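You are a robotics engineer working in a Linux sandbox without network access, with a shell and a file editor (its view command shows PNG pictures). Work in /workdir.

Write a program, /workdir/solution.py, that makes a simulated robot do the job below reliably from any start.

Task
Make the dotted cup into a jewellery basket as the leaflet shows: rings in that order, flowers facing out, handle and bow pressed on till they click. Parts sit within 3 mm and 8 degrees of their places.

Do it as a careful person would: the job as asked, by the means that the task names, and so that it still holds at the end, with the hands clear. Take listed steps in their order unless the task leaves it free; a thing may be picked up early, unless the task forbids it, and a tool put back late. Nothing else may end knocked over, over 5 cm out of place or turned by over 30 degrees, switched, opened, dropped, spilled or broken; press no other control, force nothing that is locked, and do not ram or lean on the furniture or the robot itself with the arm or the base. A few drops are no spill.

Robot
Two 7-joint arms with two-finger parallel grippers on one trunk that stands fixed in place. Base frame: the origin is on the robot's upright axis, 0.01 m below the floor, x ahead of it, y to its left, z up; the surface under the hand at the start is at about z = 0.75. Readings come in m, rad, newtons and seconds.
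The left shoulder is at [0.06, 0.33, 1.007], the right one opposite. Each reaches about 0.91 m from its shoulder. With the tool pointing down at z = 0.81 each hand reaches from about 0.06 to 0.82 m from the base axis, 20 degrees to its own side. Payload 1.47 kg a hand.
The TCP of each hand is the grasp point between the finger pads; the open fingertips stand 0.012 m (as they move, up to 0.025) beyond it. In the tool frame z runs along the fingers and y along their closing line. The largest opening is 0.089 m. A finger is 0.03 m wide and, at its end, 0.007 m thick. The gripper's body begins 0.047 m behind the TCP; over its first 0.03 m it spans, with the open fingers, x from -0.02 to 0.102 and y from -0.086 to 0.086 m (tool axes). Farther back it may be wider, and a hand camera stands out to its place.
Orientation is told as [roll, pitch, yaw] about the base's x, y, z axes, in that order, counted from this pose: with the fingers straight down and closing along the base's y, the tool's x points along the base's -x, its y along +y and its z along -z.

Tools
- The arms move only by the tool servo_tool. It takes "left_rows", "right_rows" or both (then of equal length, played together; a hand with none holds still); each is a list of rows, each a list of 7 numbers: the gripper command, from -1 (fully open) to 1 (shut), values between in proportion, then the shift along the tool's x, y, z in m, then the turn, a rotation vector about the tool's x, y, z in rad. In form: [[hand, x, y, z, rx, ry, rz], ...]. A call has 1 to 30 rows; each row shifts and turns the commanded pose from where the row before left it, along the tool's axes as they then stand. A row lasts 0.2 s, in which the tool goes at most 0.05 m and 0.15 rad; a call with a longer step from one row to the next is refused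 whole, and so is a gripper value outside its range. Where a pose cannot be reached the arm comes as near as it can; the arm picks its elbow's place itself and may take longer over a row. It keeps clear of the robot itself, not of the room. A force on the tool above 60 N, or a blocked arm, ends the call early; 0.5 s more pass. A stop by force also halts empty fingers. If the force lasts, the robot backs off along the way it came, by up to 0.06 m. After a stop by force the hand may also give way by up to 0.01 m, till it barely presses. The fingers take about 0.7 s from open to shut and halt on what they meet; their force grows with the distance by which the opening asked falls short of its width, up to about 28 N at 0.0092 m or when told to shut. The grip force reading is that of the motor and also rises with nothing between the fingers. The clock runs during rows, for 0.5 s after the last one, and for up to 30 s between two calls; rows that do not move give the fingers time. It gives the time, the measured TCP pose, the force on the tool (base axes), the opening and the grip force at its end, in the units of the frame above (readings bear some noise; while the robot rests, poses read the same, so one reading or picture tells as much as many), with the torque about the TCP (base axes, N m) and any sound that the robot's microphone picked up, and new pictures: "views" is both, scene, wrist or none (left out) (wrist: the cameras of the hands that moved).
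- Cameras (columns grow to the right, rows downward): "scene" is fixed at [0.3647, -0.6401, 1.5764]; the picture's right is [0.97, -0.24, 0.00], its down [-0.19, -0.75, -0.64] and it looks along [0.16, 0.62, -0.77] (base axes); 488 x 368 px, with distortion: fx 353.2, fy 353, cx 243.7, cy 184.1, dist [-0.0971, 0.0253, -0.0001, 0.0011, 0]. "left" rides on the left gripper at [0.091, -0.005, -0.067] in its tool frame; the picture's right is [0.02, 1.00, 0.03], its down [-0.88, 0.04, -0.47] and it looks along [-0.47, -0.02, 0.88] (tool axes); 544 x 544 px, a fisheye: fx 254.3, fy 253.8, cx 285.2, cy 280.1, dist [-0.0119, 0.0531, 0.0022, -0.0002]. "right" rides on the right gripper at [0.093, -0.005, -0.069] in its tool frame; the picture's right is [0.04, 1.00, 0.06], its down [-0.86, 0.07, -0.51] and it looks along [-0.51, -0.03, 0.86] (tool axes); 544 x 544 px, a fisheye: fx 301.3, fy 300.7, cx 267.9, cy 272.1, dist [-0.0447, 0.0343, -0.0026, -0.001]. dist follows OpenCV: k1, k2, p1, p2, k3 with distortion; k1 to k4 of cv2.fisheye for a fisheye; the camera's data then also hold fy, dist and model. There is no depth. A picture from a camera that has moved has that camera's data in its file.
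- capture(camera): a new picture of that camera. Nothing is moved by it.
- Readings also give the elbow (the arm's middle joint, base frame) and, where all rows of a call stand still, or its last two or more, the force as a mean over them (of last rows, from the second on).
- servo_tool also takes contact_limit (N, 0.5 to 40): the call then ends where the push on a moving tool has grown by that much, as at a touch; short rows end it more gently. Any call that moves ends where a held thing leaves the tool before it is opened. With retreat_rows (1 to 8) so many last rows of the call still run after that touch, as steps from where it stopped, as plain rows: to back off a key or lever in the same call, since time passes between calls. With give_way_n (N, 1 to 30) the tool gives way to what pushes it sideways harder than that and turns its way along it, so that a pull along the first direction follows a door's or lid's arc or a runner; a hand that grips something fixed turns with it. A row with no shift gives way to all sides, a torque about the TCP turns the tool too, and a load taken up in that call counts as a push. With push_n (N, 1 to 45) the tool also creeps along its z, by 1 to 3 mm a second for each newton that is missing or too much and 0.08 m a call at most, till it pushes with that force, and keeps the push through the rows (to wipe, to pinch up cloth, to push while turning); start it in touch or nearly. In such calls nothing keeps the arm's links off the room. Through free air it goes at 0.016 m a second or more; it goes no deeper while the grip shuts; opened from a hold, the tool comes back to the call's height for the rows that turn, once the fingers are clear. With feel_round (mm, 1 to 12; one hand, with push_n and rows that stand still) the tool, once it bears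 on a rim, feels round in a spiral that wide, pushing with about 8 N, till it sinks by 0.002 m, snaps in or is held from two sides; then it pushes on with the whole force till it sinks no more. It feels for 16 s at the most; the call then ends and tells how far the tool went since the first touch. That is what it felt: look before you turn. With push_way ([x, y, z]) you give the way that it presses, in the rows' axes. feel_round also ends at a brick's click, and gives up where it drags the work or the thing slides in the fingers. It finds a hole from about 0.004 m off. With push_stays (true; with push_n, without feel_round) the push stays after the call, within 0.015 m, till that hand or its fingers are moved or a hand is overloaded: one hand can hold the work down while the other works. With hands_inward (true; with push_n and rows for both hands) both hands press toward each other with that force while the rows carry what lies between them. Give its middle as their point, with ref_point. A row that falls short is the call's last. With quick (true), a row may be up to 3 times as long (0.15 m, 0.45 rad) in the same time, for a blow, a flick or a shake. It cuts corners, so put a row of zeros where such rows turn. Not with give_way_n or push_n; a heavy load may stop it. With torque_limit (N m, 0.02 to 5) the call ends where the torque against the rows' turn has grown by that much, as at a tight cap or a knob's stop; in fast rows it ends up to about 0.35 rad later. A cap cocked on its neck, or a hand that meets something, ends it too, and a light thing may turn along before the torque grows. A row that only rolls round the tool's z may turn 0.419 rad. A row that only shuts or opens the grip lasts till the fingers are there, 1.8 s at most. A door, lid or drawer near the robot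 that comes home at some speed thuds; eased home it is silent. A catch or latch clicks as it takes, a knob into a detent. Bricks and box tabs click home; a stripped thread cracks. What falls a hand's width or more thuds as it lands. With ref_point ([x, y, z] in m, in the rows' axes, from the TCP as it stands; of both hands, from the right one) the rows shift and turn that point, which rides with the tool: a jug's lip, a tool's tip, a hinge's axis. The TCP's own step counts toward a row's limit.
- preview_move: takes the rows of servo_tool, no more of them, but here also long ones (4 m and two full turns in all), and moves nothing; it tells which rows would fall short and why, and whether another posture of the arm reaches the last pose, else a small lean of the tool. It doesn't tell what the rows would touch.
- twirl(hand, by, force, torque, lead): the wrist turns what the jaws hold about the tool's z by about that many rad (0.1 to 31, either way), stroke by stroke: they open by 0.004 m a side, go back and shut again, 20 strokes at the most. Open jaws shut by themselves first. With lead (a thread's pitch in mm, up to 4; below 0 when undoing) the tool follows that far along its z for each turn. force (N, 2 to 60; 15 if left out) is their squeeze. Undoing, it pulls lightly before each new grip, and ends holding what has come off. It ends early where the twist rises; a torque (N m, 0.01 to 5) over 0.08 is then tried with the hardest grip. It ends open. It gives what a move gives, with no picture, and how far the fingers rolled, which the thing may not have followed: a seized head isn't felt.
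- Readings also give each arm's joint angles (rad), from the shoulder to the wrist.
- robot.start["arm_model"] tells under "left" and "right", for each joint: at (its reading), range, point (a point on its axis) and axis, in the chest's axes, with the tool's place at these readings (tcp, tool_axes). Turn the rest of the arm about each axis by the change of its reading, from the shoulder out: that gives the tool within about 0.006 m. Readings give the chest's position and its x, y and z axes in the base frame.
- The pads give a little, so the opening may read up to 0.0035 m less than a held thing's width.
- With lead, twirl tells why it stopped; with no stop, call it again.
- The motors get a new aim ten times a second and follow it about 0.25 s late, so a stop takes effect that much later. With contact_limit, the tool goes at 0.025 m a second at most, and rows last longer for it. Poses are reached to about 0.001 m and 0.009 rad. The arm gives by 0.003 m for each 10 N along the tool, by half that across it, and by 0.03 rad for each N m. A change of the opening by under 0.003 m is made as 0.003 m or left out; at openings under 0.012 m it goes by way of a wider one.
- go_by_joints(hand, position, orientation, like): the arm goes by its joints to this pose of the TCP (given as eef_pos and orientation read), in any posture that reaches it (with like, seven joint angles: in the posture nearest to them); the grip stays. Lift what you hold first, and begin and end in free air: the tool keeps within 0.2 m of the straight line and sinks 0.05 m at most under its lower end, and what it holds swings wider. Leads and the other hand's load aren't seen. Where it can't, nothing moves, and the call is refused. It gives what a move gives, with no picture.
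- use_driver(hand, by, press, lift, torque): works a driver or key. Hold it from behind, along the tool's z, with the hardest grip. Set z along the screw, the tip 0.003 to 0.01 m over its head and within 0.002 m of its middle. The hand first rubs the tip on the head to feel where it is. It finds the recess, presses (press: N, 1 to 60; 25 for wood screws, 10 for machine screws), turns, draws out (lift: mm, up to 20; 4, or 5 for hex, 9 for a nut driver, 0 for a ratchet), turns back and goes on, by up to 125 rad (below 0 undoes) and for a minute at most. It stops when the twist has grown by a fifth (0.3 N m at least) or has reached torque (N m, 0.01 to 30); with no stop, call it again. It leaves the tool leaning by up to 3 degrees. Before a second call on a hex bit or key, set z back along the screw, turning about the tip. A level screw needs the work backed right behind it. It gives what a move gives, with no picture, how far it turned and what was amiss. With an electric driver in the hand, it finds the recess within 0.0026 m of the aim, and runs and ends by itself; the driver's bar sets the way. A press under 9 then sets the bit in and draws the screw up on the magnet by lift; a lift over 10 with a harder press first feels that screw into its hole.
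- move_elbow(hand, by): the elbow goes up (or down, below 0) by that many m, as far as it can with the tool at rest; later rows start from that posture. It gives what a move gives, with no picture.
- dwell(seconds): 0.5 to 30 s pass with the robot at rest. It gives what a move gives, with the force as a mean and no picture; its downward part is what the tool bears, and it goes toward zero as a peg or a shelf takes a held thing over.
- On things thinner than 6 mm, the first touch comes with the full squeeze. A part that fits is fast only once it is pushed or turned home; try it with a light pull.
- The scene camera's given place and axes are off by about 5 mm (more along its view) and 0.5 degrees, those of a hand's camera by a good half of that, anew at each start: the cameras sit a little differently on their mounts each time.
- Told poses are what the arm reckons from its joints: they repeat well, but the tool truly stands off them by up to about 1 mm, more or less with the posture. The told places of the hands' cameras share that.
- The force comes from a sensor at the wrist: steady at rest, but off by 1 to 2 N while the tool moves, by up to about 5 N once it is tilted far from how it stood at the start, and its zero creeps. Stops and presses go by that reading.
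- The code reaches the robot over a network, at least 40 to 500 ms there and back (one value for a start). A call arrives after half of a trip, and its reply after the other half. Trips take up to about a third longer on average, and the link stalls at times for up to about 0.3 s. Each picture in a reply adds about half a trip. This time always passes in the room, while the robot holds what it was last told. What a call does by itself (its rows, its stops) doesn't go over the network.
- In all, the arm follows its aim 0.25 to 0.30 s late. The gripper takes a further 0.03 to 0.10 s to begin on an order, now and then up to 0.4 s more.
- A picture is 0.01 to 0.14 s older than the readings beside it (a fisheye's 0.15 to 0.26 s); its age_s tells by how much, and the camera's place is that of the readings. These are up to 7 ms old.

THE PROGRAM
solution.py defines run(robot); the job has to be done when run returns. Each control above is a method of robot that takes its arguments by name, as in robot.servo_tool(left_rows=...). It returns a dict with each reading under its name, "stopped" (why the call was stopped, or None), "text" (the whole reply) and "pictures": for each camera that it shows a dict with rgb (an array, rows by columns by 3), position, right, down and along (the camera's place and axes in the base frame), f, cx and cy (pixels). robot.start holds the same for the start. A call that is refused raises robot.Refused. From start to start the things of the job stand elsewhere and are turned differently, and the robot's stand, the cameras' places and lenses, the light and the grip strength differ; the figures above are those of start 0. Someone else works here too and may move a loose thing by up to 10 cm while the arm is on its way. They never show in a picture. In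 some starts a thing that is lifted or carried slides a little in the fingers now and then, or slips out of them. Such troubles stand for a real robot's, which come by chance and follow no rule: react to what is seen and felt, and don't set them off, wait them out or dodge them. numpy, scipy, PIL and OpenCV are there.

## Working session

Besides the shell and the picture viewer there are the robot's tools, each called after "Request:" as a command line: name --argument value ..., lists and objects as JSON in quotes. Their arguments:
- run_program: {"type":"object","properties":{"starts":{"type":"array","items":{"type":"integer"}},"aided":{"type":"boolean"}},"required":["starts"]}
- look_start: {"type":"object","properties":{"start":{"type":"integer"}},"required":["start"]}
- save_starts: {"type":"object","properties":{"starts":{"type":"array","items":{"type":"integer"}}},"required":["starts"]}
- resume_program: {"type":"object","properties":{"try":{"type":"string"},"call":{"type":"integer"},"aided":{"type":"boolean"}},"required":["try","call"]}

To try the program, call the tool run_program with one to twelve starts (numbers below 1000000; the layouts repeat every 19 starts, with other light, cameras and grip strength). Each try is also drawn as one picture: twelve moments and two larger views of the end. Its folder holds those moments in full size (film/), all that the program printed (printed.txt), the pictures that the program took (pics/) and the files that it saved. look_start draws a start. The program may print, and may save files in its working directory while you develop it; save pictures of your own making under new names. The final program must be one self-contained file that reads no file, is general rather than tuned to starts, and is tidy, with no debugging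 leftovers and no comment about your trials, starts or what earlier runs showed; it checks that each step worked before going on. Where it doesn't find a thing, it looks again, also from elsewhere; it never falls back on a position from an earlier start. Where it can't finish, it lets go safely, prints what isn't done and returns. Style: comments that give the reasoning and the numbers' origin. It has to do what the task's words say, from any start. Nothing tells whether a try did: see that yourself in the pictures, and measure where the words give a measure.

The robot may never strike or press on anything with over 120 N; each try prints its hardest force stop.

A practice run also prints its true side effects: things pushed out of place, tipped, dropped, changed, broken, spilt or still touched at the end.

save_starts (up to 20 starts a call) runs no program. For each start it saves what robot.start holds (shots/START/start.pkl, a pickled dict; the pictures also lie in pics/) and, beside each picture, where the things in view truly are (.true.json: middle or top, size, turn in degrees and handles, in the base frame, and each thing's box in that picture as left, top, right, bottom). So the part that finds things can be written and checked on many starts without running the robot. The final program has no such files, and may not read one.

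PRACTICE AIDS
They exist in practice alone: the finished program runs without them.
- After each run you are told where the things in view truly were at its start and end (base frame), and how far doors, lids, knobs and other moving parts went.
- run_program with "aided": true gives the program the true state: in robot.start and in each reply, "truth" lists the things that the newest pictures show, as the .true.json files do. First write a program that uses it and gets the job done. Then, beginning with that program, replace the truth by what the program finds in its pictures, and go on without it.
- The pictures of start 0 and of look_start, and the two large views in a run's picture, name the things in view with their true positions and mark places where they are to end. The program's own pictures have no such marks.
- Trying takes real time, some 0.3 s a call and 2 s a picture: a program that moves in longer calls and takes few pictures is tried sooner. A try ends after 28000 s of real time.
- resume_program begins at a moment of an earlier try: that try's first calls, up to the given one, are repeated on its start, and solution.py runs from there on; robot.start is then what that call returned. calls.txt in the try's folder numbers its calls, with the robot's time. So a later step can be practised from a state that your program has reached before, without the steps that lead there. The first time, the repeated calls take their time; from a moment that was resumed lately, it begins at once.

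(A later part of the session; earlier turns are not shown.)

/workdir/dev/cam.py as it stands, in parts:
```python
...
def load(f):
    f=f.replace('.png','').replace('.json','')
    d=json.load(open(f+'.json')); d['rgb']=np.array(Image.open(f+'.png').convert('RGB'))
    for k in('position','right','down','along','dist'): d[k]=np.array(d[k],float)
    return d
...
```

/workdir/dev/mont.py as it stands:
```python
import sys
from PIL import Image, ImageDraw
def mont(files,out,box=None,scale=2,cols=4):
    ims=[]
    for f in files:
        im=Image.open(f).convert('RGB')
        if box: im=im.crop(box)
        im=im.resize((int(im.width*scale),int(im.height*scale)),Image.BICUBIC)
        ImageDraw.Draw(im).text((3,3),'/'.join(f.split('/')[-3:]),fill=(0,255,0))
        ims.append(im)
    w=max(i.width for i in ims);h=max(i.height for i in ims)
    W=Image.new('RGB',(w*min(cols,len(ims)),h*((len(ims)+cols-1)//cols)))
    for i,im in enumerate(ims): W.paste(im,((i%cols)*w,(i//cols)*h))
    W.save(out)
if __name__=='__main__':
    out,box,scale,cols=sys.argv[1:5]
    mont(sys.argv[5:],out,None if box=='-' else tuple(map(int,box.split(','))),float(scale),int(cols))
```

View /workdir/tmp/a.png

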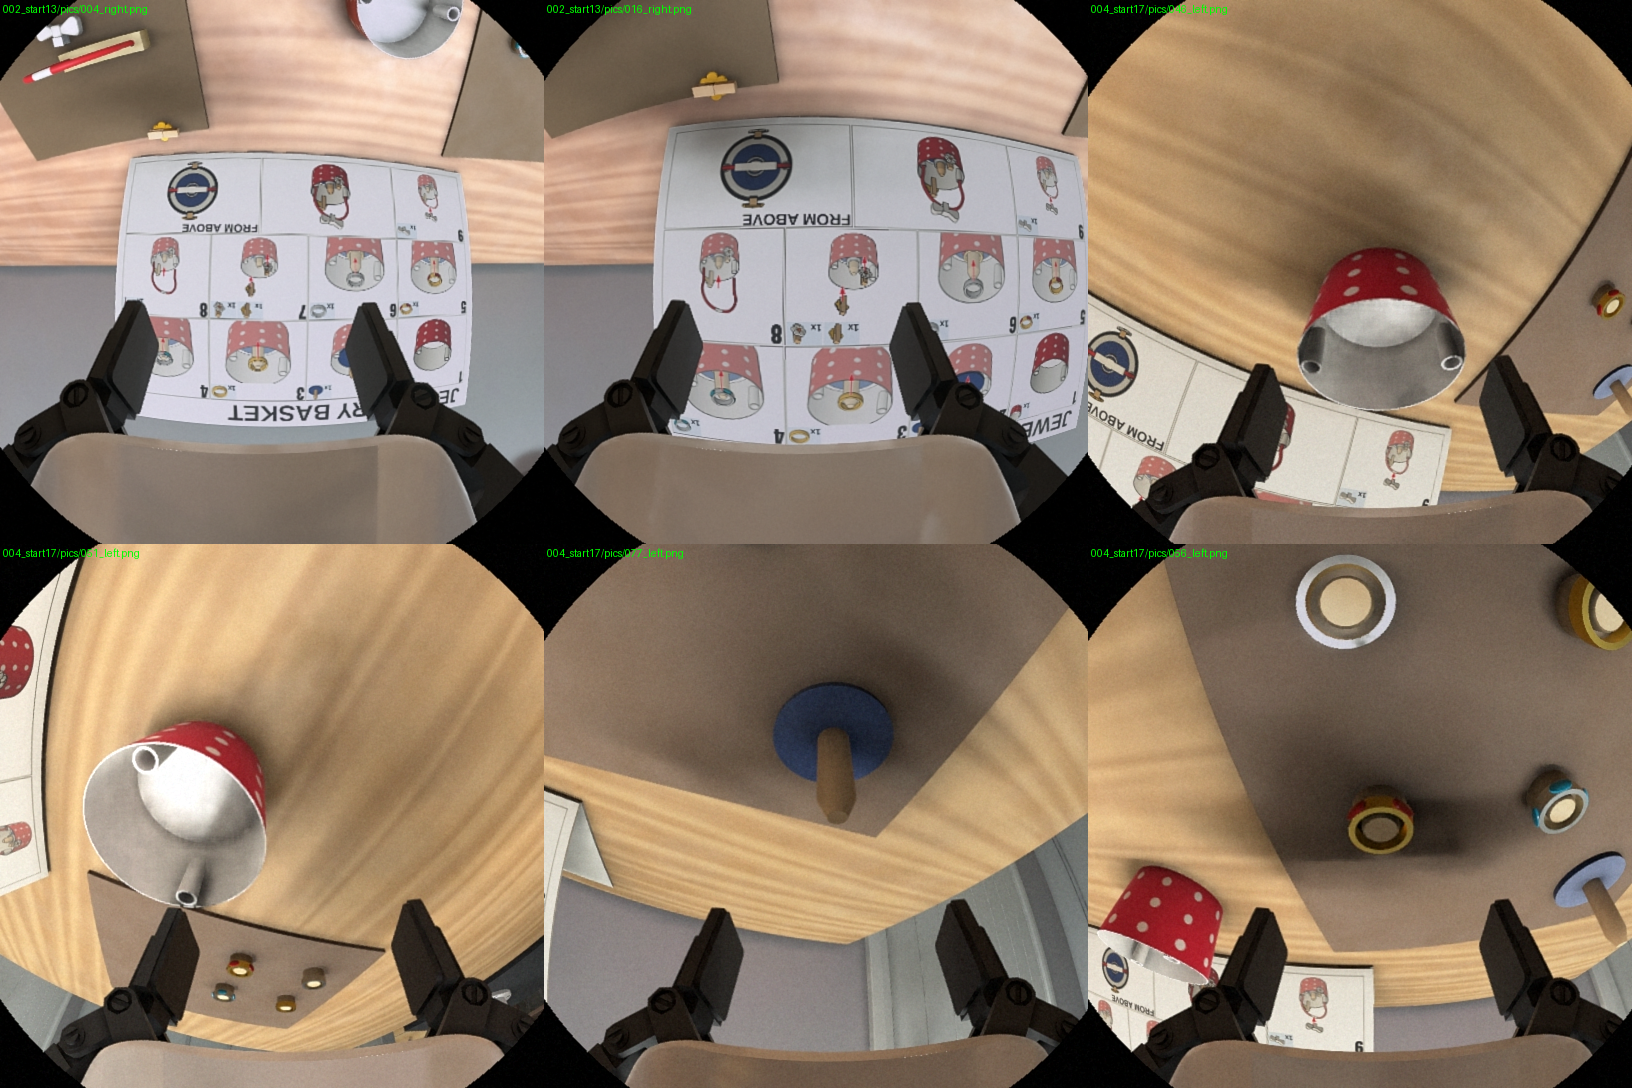

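```bash
cd /workdir; P=runs/004_start17/pics; Q=runs/006_start17/pics; python3 dev/mont.py tmp/a.png 122,120,422,420 1.5 4 $P/005_right.png $P/010_right.png $P/015_right.png $P/020_right.png $P/025_right.png $P/030_right.png $P/035_right.png $P/040_right.png; python3 dev/mont.py tmp/b.png 72,130,472,530 1.1 4 $Q/014_left.png $Q/018_left.png $Q/021_left.png $Q/042_left.png $Q/045_left.png $Q/047_left.png $Q/089_left.png $Q/090_right.png $Q/108_left.png $Q/110_left.png $Q/060_left.png $Q/070_left.png
```

```text
(no output)
```

View /workdir/tmp/a.png

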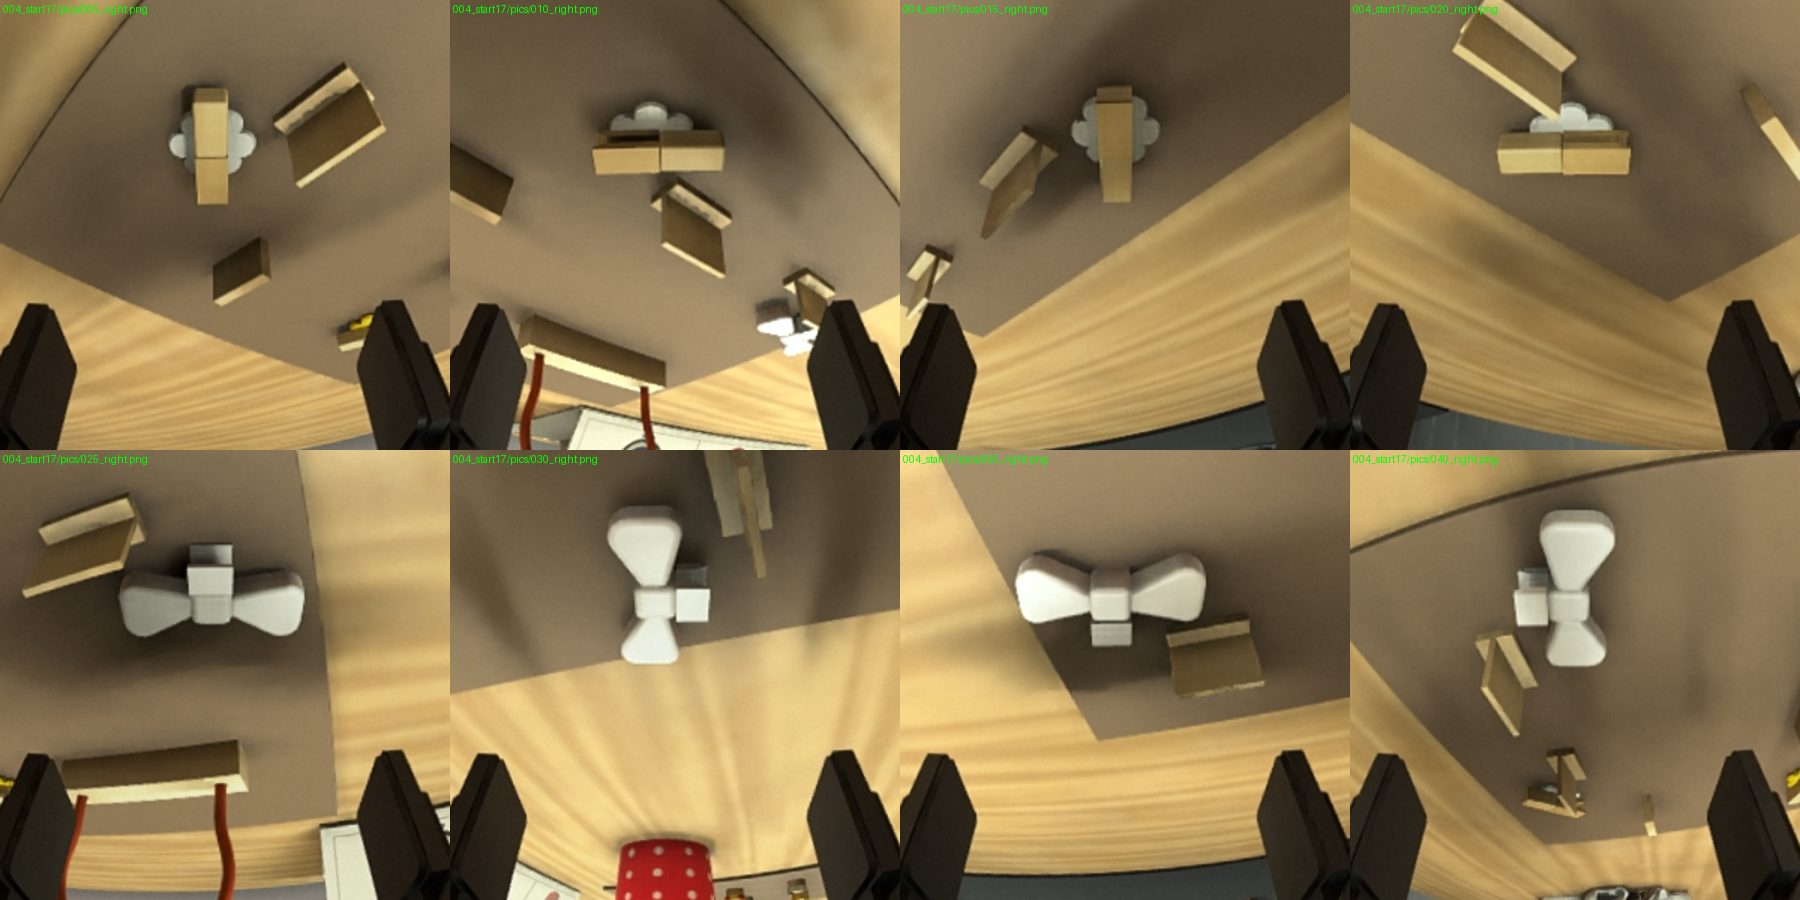

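View /workdir/tmp/b.png

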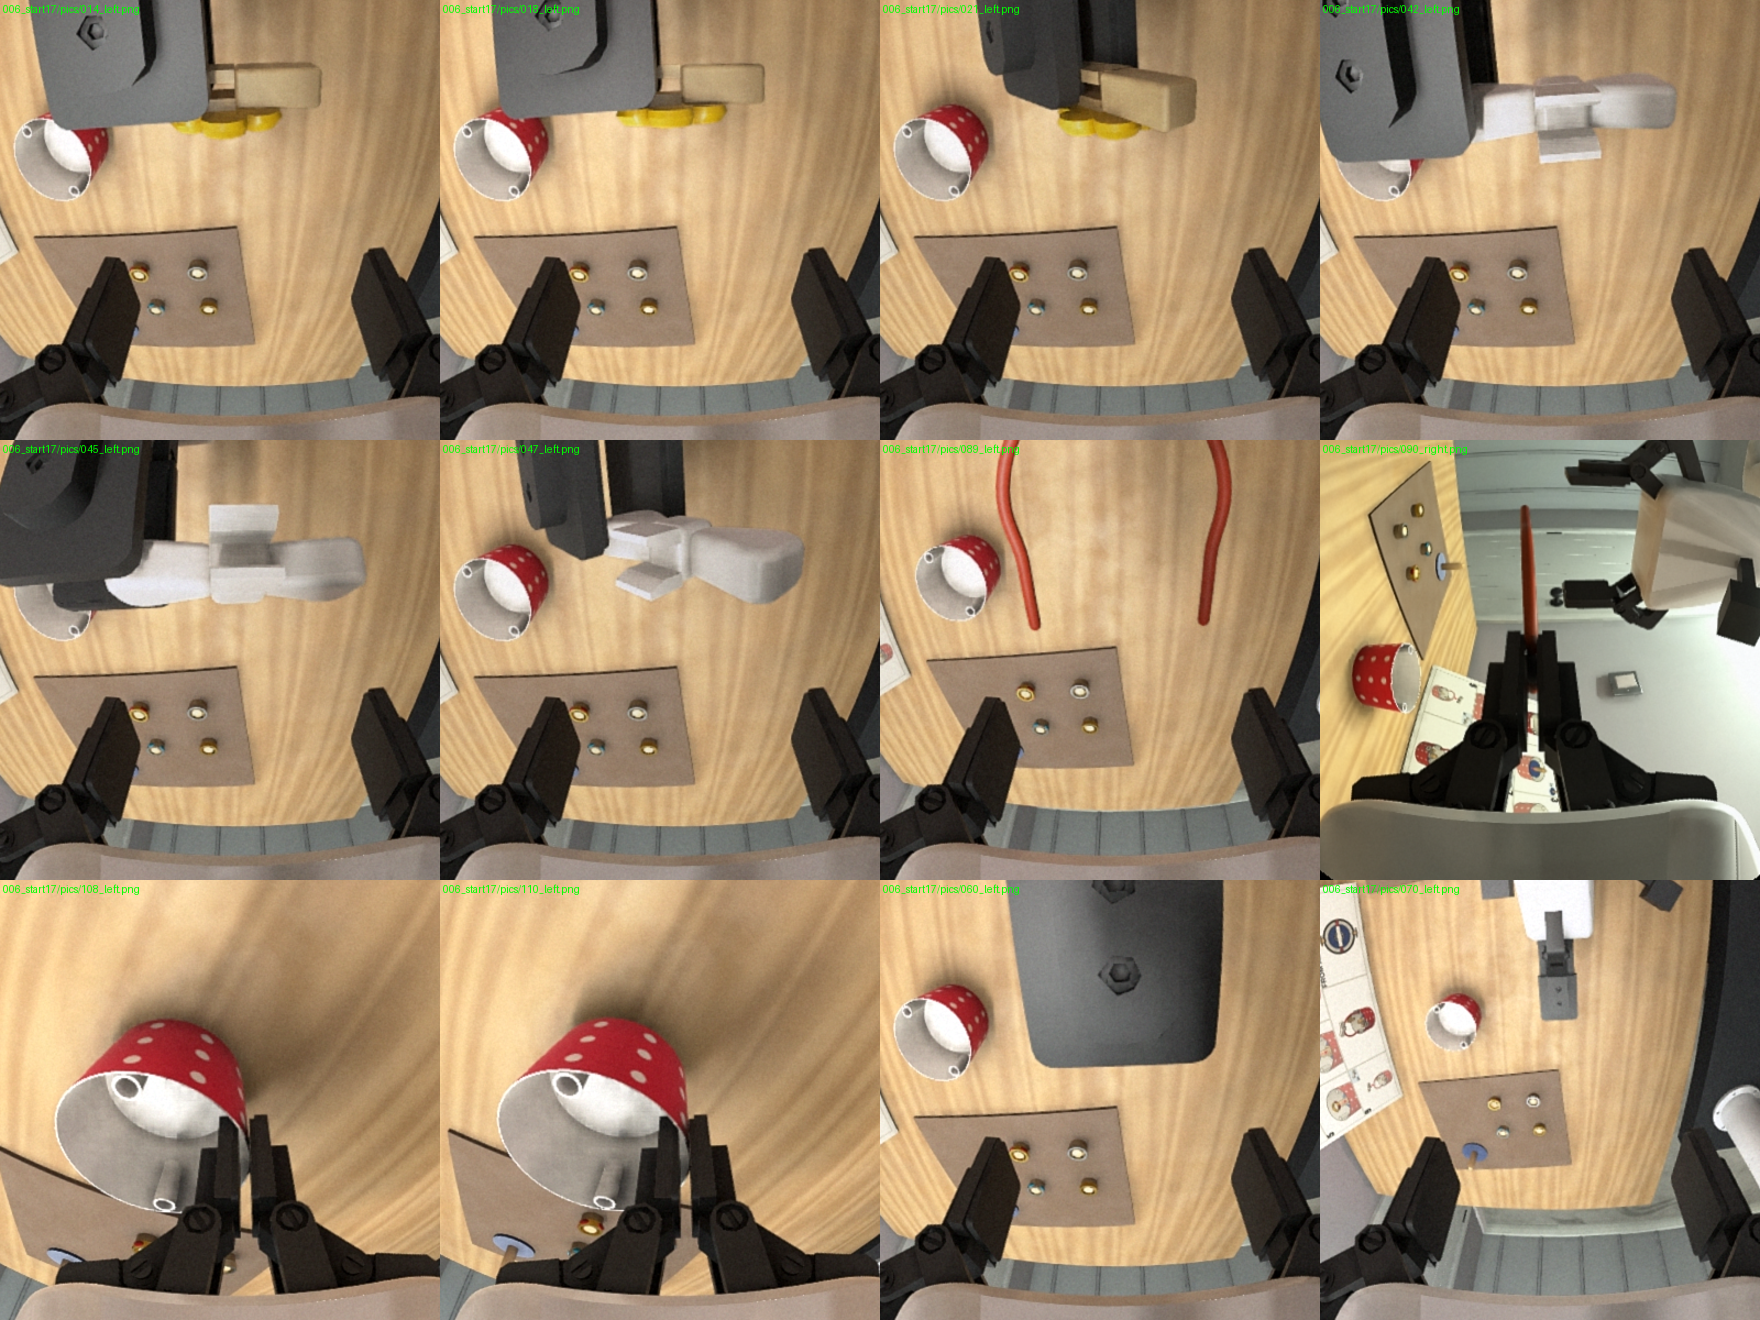

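Request:
save_starts --starts '[20,21,22,38,39,40,57,1900]'

```text
shots/20: start.pkl, pics/000_scene.true.json, pics/000_right.true.json, pics/000_left.true.json
shots/21: start.pkl, pics/000_scene.true.json, pics/000_right.true.json, pics/000_left.true.json
shots/22: start.pkl, pics/000_scene.true.json, pics/000_right.true.json, pics/000_left.true.json
shots/38: start.pkl, pics/000_scene.true.json, pics/000_right.true.json, pics/000_left.true.json
shots/39: start.pkl, pics/000_scene.true.json, pics/000_right.true.json, pics/000_left.true.json
shots/40: start.pkl, pics/000_scene.true.json, pics/000_right.true.json, pics/000_left.true.json
shots/57: start.pkl, pics/000_scene.true.json, pics/000_right.true.json, pics/000_left.true.json
shots/1900: start.pkl, pics/000_scene.true.json, pics/000_right.true.json, pics/000_left.true.json
```

```bash
cd /workdir; cat dev/e4.py | head -70; python3 - <<'E'
import json,glob
for s in (0,19,38,57,1900,1,20,39):
    th={}
    for f in glob.glob(f'shots/{s}/pics/*.true.json'):
        for t in json.load(open(f))['things']: th[t['name']]=t
    print(s,[(n[:8],th[n]['centre'],th[n].get('yaw'),th[n].get('tilt')) for n in ('basket body','white flower peg','white bow','wide gold ring') if n in th], th.get('trim board',{}).get('size'))
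E
```

```text
def run(robot):
    b = Bot(robot)
    T = dict(b.truth)
    def st(h, tag): 
        L = b.last; print(tag, L['time'], L[h + '_eef_pos'], L[h + '_orientation'], L[h + '_force'], L[h + '_gripper_width'], L[h + '_finger_force'], L['stopped'])
    RL = rz(np.pi / 2) @ R0
    joints(b, 'left', [0.45, 0.075, 0.95], RL)
    P = np.array([0.45, 0.0, 0.955]); h = 'right'
    def show(name, views):
        first = True
        for a, up, off in views:
            R = rx(np.radians(up)) @ frame([0, 1, 0], [0, 0, 1]) @ rz(np.radians(a))
            p = P - R @ (np.array([0, 0, 0.025]) + off)
            if first: joints(b, h, p - [0, 0.08, 0], R); first = False
            b.move(h, p, R, turn=0.14)
            b.cap('left'); st(h, name + ' roll %d' % a); print(b.truth.get(name))
        b.cap('right')
        b.move(h, p - [0, 0.1, 0], R)
    def pick(name, yaw, off, w, ztip):
        t = b.truth[name]; c = np.array(t['centre']); R = rz(np.radians(yaw)) @ R0
        p = c + rz(np.radians(yaw)) @ np.array([off, 0, 0]); p[2] = ztip + 0.025
        joints(b, h, [p[0], p[1], 0.93], R); b.jaws(h, w)
        b.move(h, p + [0, 0, 0.02], R); b.move(h, p, R, contact_limit=5); st(h, 'down')
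        b.jaws(h, 0); st(h, 'shut'); b.cap(h)
        b.move(h, [p[0], p[1], 0.93], R); st(h, 'up')
        return p, R
    def back(p, R, w):
        joints(b, h, [p[0], p[1], 0.93], R); b.move(h, p + [0, 0, 0.02], R); b.move(h, p, R, contact_limit=5); b.jaws(h, w); b.move(h, [p[0], p[1], 0.93], R)
    p, R = pick('yellow flower peg', 72, 0.02, 0.018, 0.757)
    o = np.array([0.02, 0, 0])
    show('yellow flower peg', [(-90, 0, o), (-90, 70, o), (-90, 10, o), (-40, 0, o)])
    back(p, R, 0.018)
    p, R = pick('white bow', 76, 0.031, 0.03, 0.754)
    o = np.array([0.031, 0, -0.004])
    show('white bow', [(-90, 0, o), (-90, 70, o), (-40, 0, o)])
    back(p, R, 0.03)
    o = np.array([0, 0, -0.01])
    b.jaws(h, 0.02)
    show('none', [(-90, 0, o), (-179, 0, o)])
    b.move('left', [0.45, 0.0, 1.15], RL)
    show('none', [(-90, 0, o), (-179, 0, o)])
    b.move('left', [0.45, 0.075, 0.99], RL)
    p, R = pick('arched handle', 90, 0, 0.03, 0.843)
    o = np.array([0, 0, 0.04])
    show('arched handle', [(-90, 0, o)])
    back(p, R, 0.03)
    b.move('right', [0.45, -0.35, 0.95])
    h = 'left'
    b.jaws(h, 0.03); b.cap(h)
    c = np.array(b.truth['basket body']['centre'])
    R = rz(np.radians(118)) @ R0
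    p = c - 0.041 * np.array([np.cos(np.radians(28)), np.sin(np.radians(28)), 0]); p[2] = 0.801 - 0.012 + 0.025
    b.move(h, p + [0, 0, 0.05], R); b.cap(h); print(b.truth['basket body'])
    c = np.array(b.truth['basket body']['centre'])
    p = c - 0.041 * np.array([np.cos(np.radians(28)), np.sin(np.radians(28)), 0]); p[2] = 0.801 - 0.012 + 0.025
    b.move(h, p + [0, 0, 0.05], R)
    b.move(h, p, R, contact_limit=4); st(h, 'cup down'); b.jaws(h, 0); st(h, 'cup shut'); b.cap(h); print(b.truth['basket body'])
    b.move(h, p + [0, 0, 0.03], R); st(h, 'cup up'); b.cap(h); print(b.truth['basket body'])
    q = p + [-0.14, -0.05, 0]
    b.move(h, q + [0, 0, 0.03], R); b.move(h, q, R, contact_limit=4); st(h, 'cup set'); b.jaws(h, 0.03); b.move(h, q + [0, 0, 0.06], R); b.cap(h); print(b.truth['basket body'])
    print(b.last['text'])
0 [('basket b', [0.631, 0.037, 0.774], -88.0, 0), ('white fl', [0.475, -0.36, 0.76], -165.0, 90), ('white bo', [0.72, -0.32, 0.76], 27.0, 90), ('wide gol', [0.557, 0.164, 0.765], -87.0, 0)] [0.23, 0.25, 0.026]
19 [('basket b', [0.631, 0.037, 0.774], -88.0, 0), ('white fl', [0.475, -0.36, 0.76], -165.0, 90), ('white bo', [0.72, -0.32, 0.76], 27.0, 90), ('wide gol', [0.557, 0.164, 0.765], -87.0, 0)] [0.23, 0.25, 0.026]
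38 [('basket b', [0.631, 0.037, 0.774], -88.0, 0), ('white fl', [0.475, -0.36, 0.76], -165.0, 90), ('white bo', [0.72, -0.32, 0.76], 27.0, 90), ('wide gol', [0.557, 0.164, 0.765], -87.0, 0)] [0.23, 0.25, 0.026]
57 [('basket b', [0.631, 0.037, 0.774], -88.0, 0), ('white fl', [0.475, -0.36, 0.76], -165.0, 90), ('white bo', [0.72, -0.32, 0.76], 27.0, 90), ('wide gol', [0.557, 0.164, 0.765], -87.0, 0)] [0.23, 0.25, 0.026]
1900 [('basket b', [0.631, 0.037, 0.774], -88.0, 0), ('white fl', [0.475, -0.36, 0.76], -165.0, 90), ('white bo', [0.72, -0.32, 0.76], 27.0, 90), ('wide gol', [0.557, 0.164, 0.765], -87.0, 0)] [0.23, 0.25, 0.026]
1 [('basket b', [0.668, 0.041, 0.756], -78.0, 0), ('white fl', [0.519, -0.257, 0.747], 39.0, 0), ('white bo', [0.734, -0.153, 0.737], 147.0, 90), ('wide gol', [0.624, 0.274, 0.747], -115.0, 0)] [0.227, 0.246, 0.026]
20 [('basket b', [0.668, 0.041, 0.756], -78.0, 0), ('white fl', [0.519, -0.257, 0.747], 39.0, 0), ('white bo', [0.734, -0.153, 0.737], 147.0, 90), ('wide gol', [0.624, 0.274, 0.747], -115.0, 0)] [0.227, 0.246, 0.026]
39 [('basket b', [0.668, 0.041, 0.756], -78.0, 0), ('white fl', [0.519, -0.257, 0.747], 39.0, 0), ('white bo', [0.734, -0.153, 0.737], 147.0, 90), ('wide gol', [0.624, 0.274, 0.747], -115.0, 0)] [0.227, 0.246, 0.026]
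```

```bash
mkdir -p /workdir/src && cd /workdir && cat > src/10_geometry.py <<'E'
import functools
import itertools

import cv2
import numpy as np
from scipy.spatial import ConvexHull
from scipy.spatial.transform import Rotation

MM, DEG = 1e-3, np.pi / 180
X, Y, Z = np.eye(3)


# ---------------------------------------------------------------- poses (4 x 4 matrices)

def unit(v):
    v = np.asarray(v, float)
    return v / (np.linalg.norm(v, axis=-1, keepdims=True) + 1e-12)


def rigid(axes, place=(0, 0, 0)):
    pose = np.eye(4)
    pose[:3, :3], pose[:3, 3] = axes, place
    return pose


def shift(by):
    return rigid(np.eye(3), by)


def turn(rotvec):
    return rigid(cv2.Rodrigues(np.asarray(rotvec, float))[0])


def inverse(pose):
    return rigid(pose[:3, :3].T, -pose[:3, 3] @ pose[:3, :3])


def carry(pose, points):
    return np.asarray(points) @ pose[:3, :3].T + pose[:3, 3]


def rotvec(pose):
    return Rotation.from_matrix(pose[:3, :3]).as_rotvec()


def frame(z, x, place=(0, 0, 0)):
    """The pose with this z axis whose x axis comes nearest to the given one."""
    z = unit(z)
    y = unit(np.cross(z, x))
    return rigid(np.array([np.cross(y, z), y, z]).T, place)


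def apart(a, b):
    """Distance and angle between two poses."""
    cosine = (np.trace(a[:3, :3].T @ b[:3, :3]) - 1) / 2
    return np.linalg.norm(a[:3, 3] - b[:3, 3]), np.arccos(np.clip(cosine, -1, 1))


def heading(v):
    return np.arctan2(v[1], v[0])


def wrap(angle, period=2 * np.pi):
    return (angle + period / 2) % period - period / 2


# ---------------------------------------------------------------- shapes

def box(x, y, z):
    """Corners of a box; each extent is (low, high), or one number for -n to n."""
    spans = [(-s, s) if np.isscalar(s) else s for s in (x, y, z)]
    return np.array(list(itertools.product(*spans)), float)


def circle(radius, z, at=(0, 0), count=24):
    a = np.arange(count) * 2 * np.pi / count
    return np.c_[at[0] + radius * np.cos(a), at[1] + radius * np.sin(a), np.full(count, z)]


def lathe(*profile, at=(0, 0), count=24):
    """Corners of a turned piece, from (radius, height) pairs."""
    return np.vstack([circle(r, z, at, count) for r, z in profile])


def spread(a, b, gap):
    """Middles of pieces no longer than gap along the segments a-b, and each one's segment."""
    counts = np.ceil(np.linalg.norm(b - a, axis=1) / gap - 1e-9).astype(int)
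    which = np.repeat(np.arange(len(a)), counts)
    along = (np.concatenate([np.arange(n) for n in counts]) + 0.5)[:, None]
    steps = (b - a)[which] / counts[which, None]
    return a[which] + along * steps, steps, which


class Piece:
    """A convex piece, given by its corners in mm.

    It may show no edges of its own (drawn), or be only the outline of something hollow (solid).
    """

    def __init__(self, corners, colour=None, drawn=True, solid=True):
        self.corners, self.colour, self.drawn, self.solid = corners * MM, colour, drawn, solid
        self.hull = ConvexHull(self.corners)
        self.planes = np.unique(self.hull.equations.round(6), axis=0)

    def depth(self, points):
        """How far the points lie outside (below 0: inside)."""
        return (points @ self.planes[:, :3].T + self.planes[:, 3]).max(1)

    def edges(self, gap):
        """Bits of edge: middle, extent, and the normals of the two faces that meet there."""
        hull, normals = self.hull, self.hull.equations[:, :3]
        face, side = np.nonzero(hull.neighbors > np.arange(len(normals))[:, None])
        one, other = normals[face], normals[hull.neighbors[face, side]]
        real = (one * other).sum(1) < 0.9999
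        ends = [self.corners[hull.simplices[face, (side + k) % 3]][real] for k in (1, 2)]
        points, steps, which = spread(*ends, gap)
        return np.stack([points, steps, one[real][which], other[real][which]], 1)

    def skin(self, gap):
        """Points strewn over the faces, with their normals."""
        a, b, c = self.corners[self.hull.simplices].transpose(1, 0, 2)
        area = np.cumsum(np.linalg.norm(np.cross(b - a, c - a), axis=1)) / 2
        k = np.arange(int(area[-1] / gap ** 2) + 1) + 0.5
        face = np.searchsorted(area, k / len(k) * area[-1])
        u, v = np.sqrt(k * 0.7549 % 1)[:, None], (k * 0.5698 % 1)[:, None]  # an even sequence
        points = a[face] * (1 - u) + b[face] * u * (1 - v) + c[face] * u * v
        return np.stack([points, self.hull.equations[face, :3]], 1)


def mark(loop, facing):
    """A closed line (mm) that shows from the side it faces, in the form of Piece.edges."""
    points, steps, _ = spread(loop * MM, np.roll(loop, -1, 0) * MM, 2 * MM)
    facing = np.broadcast_to(unit(facing), points.shape)
    return np.stack([points, steps, facing, 0 * facing], 1)


class Shape:
    """A union of convex pieces: what the cameras look for and the planner keeps clear of."""

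    def __init__(self, pieces, marks=(), gap=1.5 * MM):
        solids = [p for p in pieces if p.solid]
        self.planes = np.vstack([p.planes for p in solids])
        self.starts = np.cumsum([0] + [len(p.planes) for p in solids[:-1]])
        self.corners = np.vstack([p.corners for p in pieces])
        self.middle = (self.corners.min(0) + self.corners.max(0)) / 2
        self.radius = np.linalg.norm(self.corners - self.middle, axis=1).max()
        edges, skin, colours = list(marks), [], []
        for piece in pieces:
            def bare(rows):
                """Leaves out what is buried, and the seams between pieces of one colour."""
                for other in solids:
                    if other is not piece and piece.solid and other.drawn:
                        seam = 0.02 * MM if other.colour == piece.colour else -0.02 * MM
                        rows = rows[other.depth(rows[:, 0]) > seam]
                return rows
            if piece.drawn:
                edges.append(bare(piece.edges(gap)))
            if piece.solid:
                skin.append(bare(piece.skin(gap)))
                colours += [piece.colour or ''] * len(skin[-1])
        self.edges, self.skin, self.colours = np.vstack(edges), np.vstack(skin), np.array(colours)
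        # Faces that meet at under 50 degrees are facets of a round surface: no line shows there.
        self.sharp = (self.edges[:, 2] * self.edges[:, 3]).sum(1) < np.cos(50 * DEG)
        self.cloud = np.vstack([self.corners, self.skin[::3, 0]])

    def distance(self, points):
        """Roughly (never too much) how far the points lie from the nearest piece."""
        heights = points @ self.planes[:, :3].T + self.planes[:, 3]
        return np.maximum.reduceat(heights, self.starts, 1).min(1)

    def hides(self, points, eye, margin):
        """Which of the lines from the points to the eye pass through a piece grown by margin."""
        planes = self.planes.astype(np.float32)
        heights = points.astype(np.float32) @ planes[:, :3].T + (planes[:, 3] - np.float32(margin))
        climb = (eye - points).astype(np.float32) @ planes[:, :3].T
        crossing = -heights / np.where(climb == 0, np.float32(1e-12), climb)
        enter = np.maximum.reduceat(np.where(climb < 0, crossing, 0), self.starts, 1)
        leave = np.minimum.reduceat(np.where(climb >= 0, crossing, 1), self.starts, 1)
        return (np.maximum(enter, 0) < np.minimum(leave, 1)).any(1)


class Body:
    """A shape of some size at some pose in the base frame."""

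    def __init__(self, shape, pose, size=1.0, name=''):
        self.shape, self.pose, self.size, self.name = shape, pose, size, name

    def at(self, pose):
        return Body(self.shape, pose, self.size, self.name)

    def outward(self, points):
        return carry(self.pose, np.asarray(points) * self.size)

    def inward(self, points):
        return carry(inverse(self.pose), points) / self.size

    @property
    def middle(self):
        return self.outward(self.shape.middle)

    @property
    def radius(self):
        return self.shape.radius * self.size

    @property
    def bottom(self):
        return self.outward(self.shape.corners)[:, 2].min()

    def distance(self, points):
        return self.shape.distance(self.inward(points)) * self.size

    def hides(self, points, eye, margin):
        rays, middle = unit(points - eye), self.middle - eye
        near = middle @ middle - (rays @ middle) ** 2 < (self.radius + 2 * MM) ** 2
        hidden = np.zeros(len(points), bool)
        if near.any():
            hidden[near] = self.shape.hides(self.inward(points[near]), self.inward(eye), margin)
        return hidden
E
cat > dev/lib.py <<'E'
import glob, sys, json, pickle, time
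for _f in sorted(glob.glob('/workdir/src/[0-9]*.py')):
    exec(compile(open(_f).read(), _f, 'exec'))
from PIL import Image, ImageDraw
sys.path.insert(0, '/workdir/dev')
from cam import load, tile, plane
np.set_printoptions(precision=4, suppress=True, linewidth=170)
def overlay(view, bodies, others=(), zoom=None, pad=14, label='', px=450, centre=None, draw=True):
    uvs = []
    for b in bodies:
        o = view.outline(b, [x for x in list(bodies) + list(others) if x is not b])
        uvs.append(o[1])
    allp = np.vstack([view.project(b.outward(b.shape.corners)) for b in (centre or bodies)])
    allp = np.clip(allp, 0, 543)
    lo, hi = allp.min(0) - pad, allp.max(0) + pad
    c = (lo + hi) / 2; half = max(hi - lo) / 2
    z = px / (2 * half)
    M = np.array([[z, 0, px / 2 - z * c[0]], [0, z, px / 2 - z * c[1]]])
    im = cv2.warpAffine(view.raw, M, (px, px), flags=cv2.INTER_CUBIC)
    im = Image.fromarray(im); d = ImageDraw.Draw(im)
    if draw:
        for uv, col in zip(uvs, itertools.cycle([(0, 255, 0), (255, 0, 255), (0, 255, 255), (0, 0, 255)])):
            for u, v in uv @ M[:, :2].T + M[:, 2]:
                d.rectangle([round(u), round(v), round(u) + (px > 300), round(v) + (px > 300)], fill=col)
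    d.text((3, 3), label, fill=(0, 255, 0))
    return im
E
python3 - <<'E'
import pickle,numpy as np
L=pickle.load(open('/workdir/runs/007_start0/log.pkl','rb'))
for i,e in enumerate(L): print(i,e['tag'],e['hand'],e['state'][e['hand']+'_gripper_width'],end=' | ')
e=L[10]; print({k:v for k,v in e['pic'].items() if k!='rgb'}); print(e['state']['left_eef_pos'],e['state']['left_orientation'])
E
P=runs/007_start; python3 dev/mont.py tmp/a.png 42,260,502,544 1.3 3 ${P}0/pics/004_left.png ${P}0/pics/008_left.png ${P}0/pics/014_left.png ${P}8/pics/022_right.png ${P}8/pics/026_right.png ${P}8/pics/033_right.png ${P}13/pics/022_right.png ${P}13/pics/026_right.png ${P}13/pics/033_right.png
```

```text
0 fingers left 0.0888 | 1 fingers left 0.0 | 2 fingers left 0.0199 | 3 fingers left 0.0499 | 4 fingers left 0.0888 | 5 fingers right 0.0888 | 6 fingers right 0.0 | 7 fingers right 0.0199 | 8 fingers right 0.0499 | 9 fingers right 0.0888 | 10 basket body left 0.0888 | 11 basket body left 0.0888 | 12 basket body left 0.0888 | 13 basket body left 0.0888 | 14 basket body left 0.0888 | 15 basket body left 0.0888 | 16 ring post left 0.0888 | 17 ring post left 0.0888 | 18 ring post left 0.0888 | 19 blue stone ring left 0.0888 | 20 blue stone ring left 0.0888 | 21 touch left 0.0 | 22 basket body right 0.0888 | 23 basket body right 0.0888 | 24 basket body right 0.0888 | 25 basket body right 0.0888 | 26 basket body right 0.0888 | 27 basket body right 0.0888 | 28 arched handle right 0.0888 | 29 arched handle right 0.0888 | 30 arched handle right 0.0888 | 31 arched handle right 0.0888 | 32 touch right 0.0 | {'position': array([0.5731, 0.0104, 0.8989]), 'right': array([-0.3566,  0.9335, -0.0389]), 'down': array([0.7302, 0.3045, 0.6117]), 'along': array([ 0.5828,  0.1898, -0.7902]), 'f': 254.3, 'cx':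 285.2, 'cy': 280.1, 'fy': 253.8, 'dist': array([-0.0119,  0.0531,  0.0022, -0.0002]), 'model': 'fisheye', 'age_s': 0.22}
[0.6679, 0.0507, 0.8489] [-0.002, -0.175, 0.349]Traceback (most recent call last):
  File "/workdir/dev/mont.py", line 17, in <module>
    mont(sys.argv[5:],out,None if box=='-' else tuple(map(int,box.split(','))),float(scale),int(cols))
    ~~~~^^^^^^^^^^^^^^^^^^^^^^^^^^^^^^^^^^^^^^^^^^^^^^^^^^^^^^^^^^^^^^^^^^^^^^^^^^^^^^^^^^^^^^^^^^^^^^
  File "/workdir/dev/mont.py", line 6, in mont
    im=Image.open(f).convert('RGB')
       ~~~~~~~~~~^^^
    fp = builtins.open(filename, "rb")
FileNotFoundError: [Errno 2] No such file or directory: 'runs/007_start8/pics/022_right.png'
```

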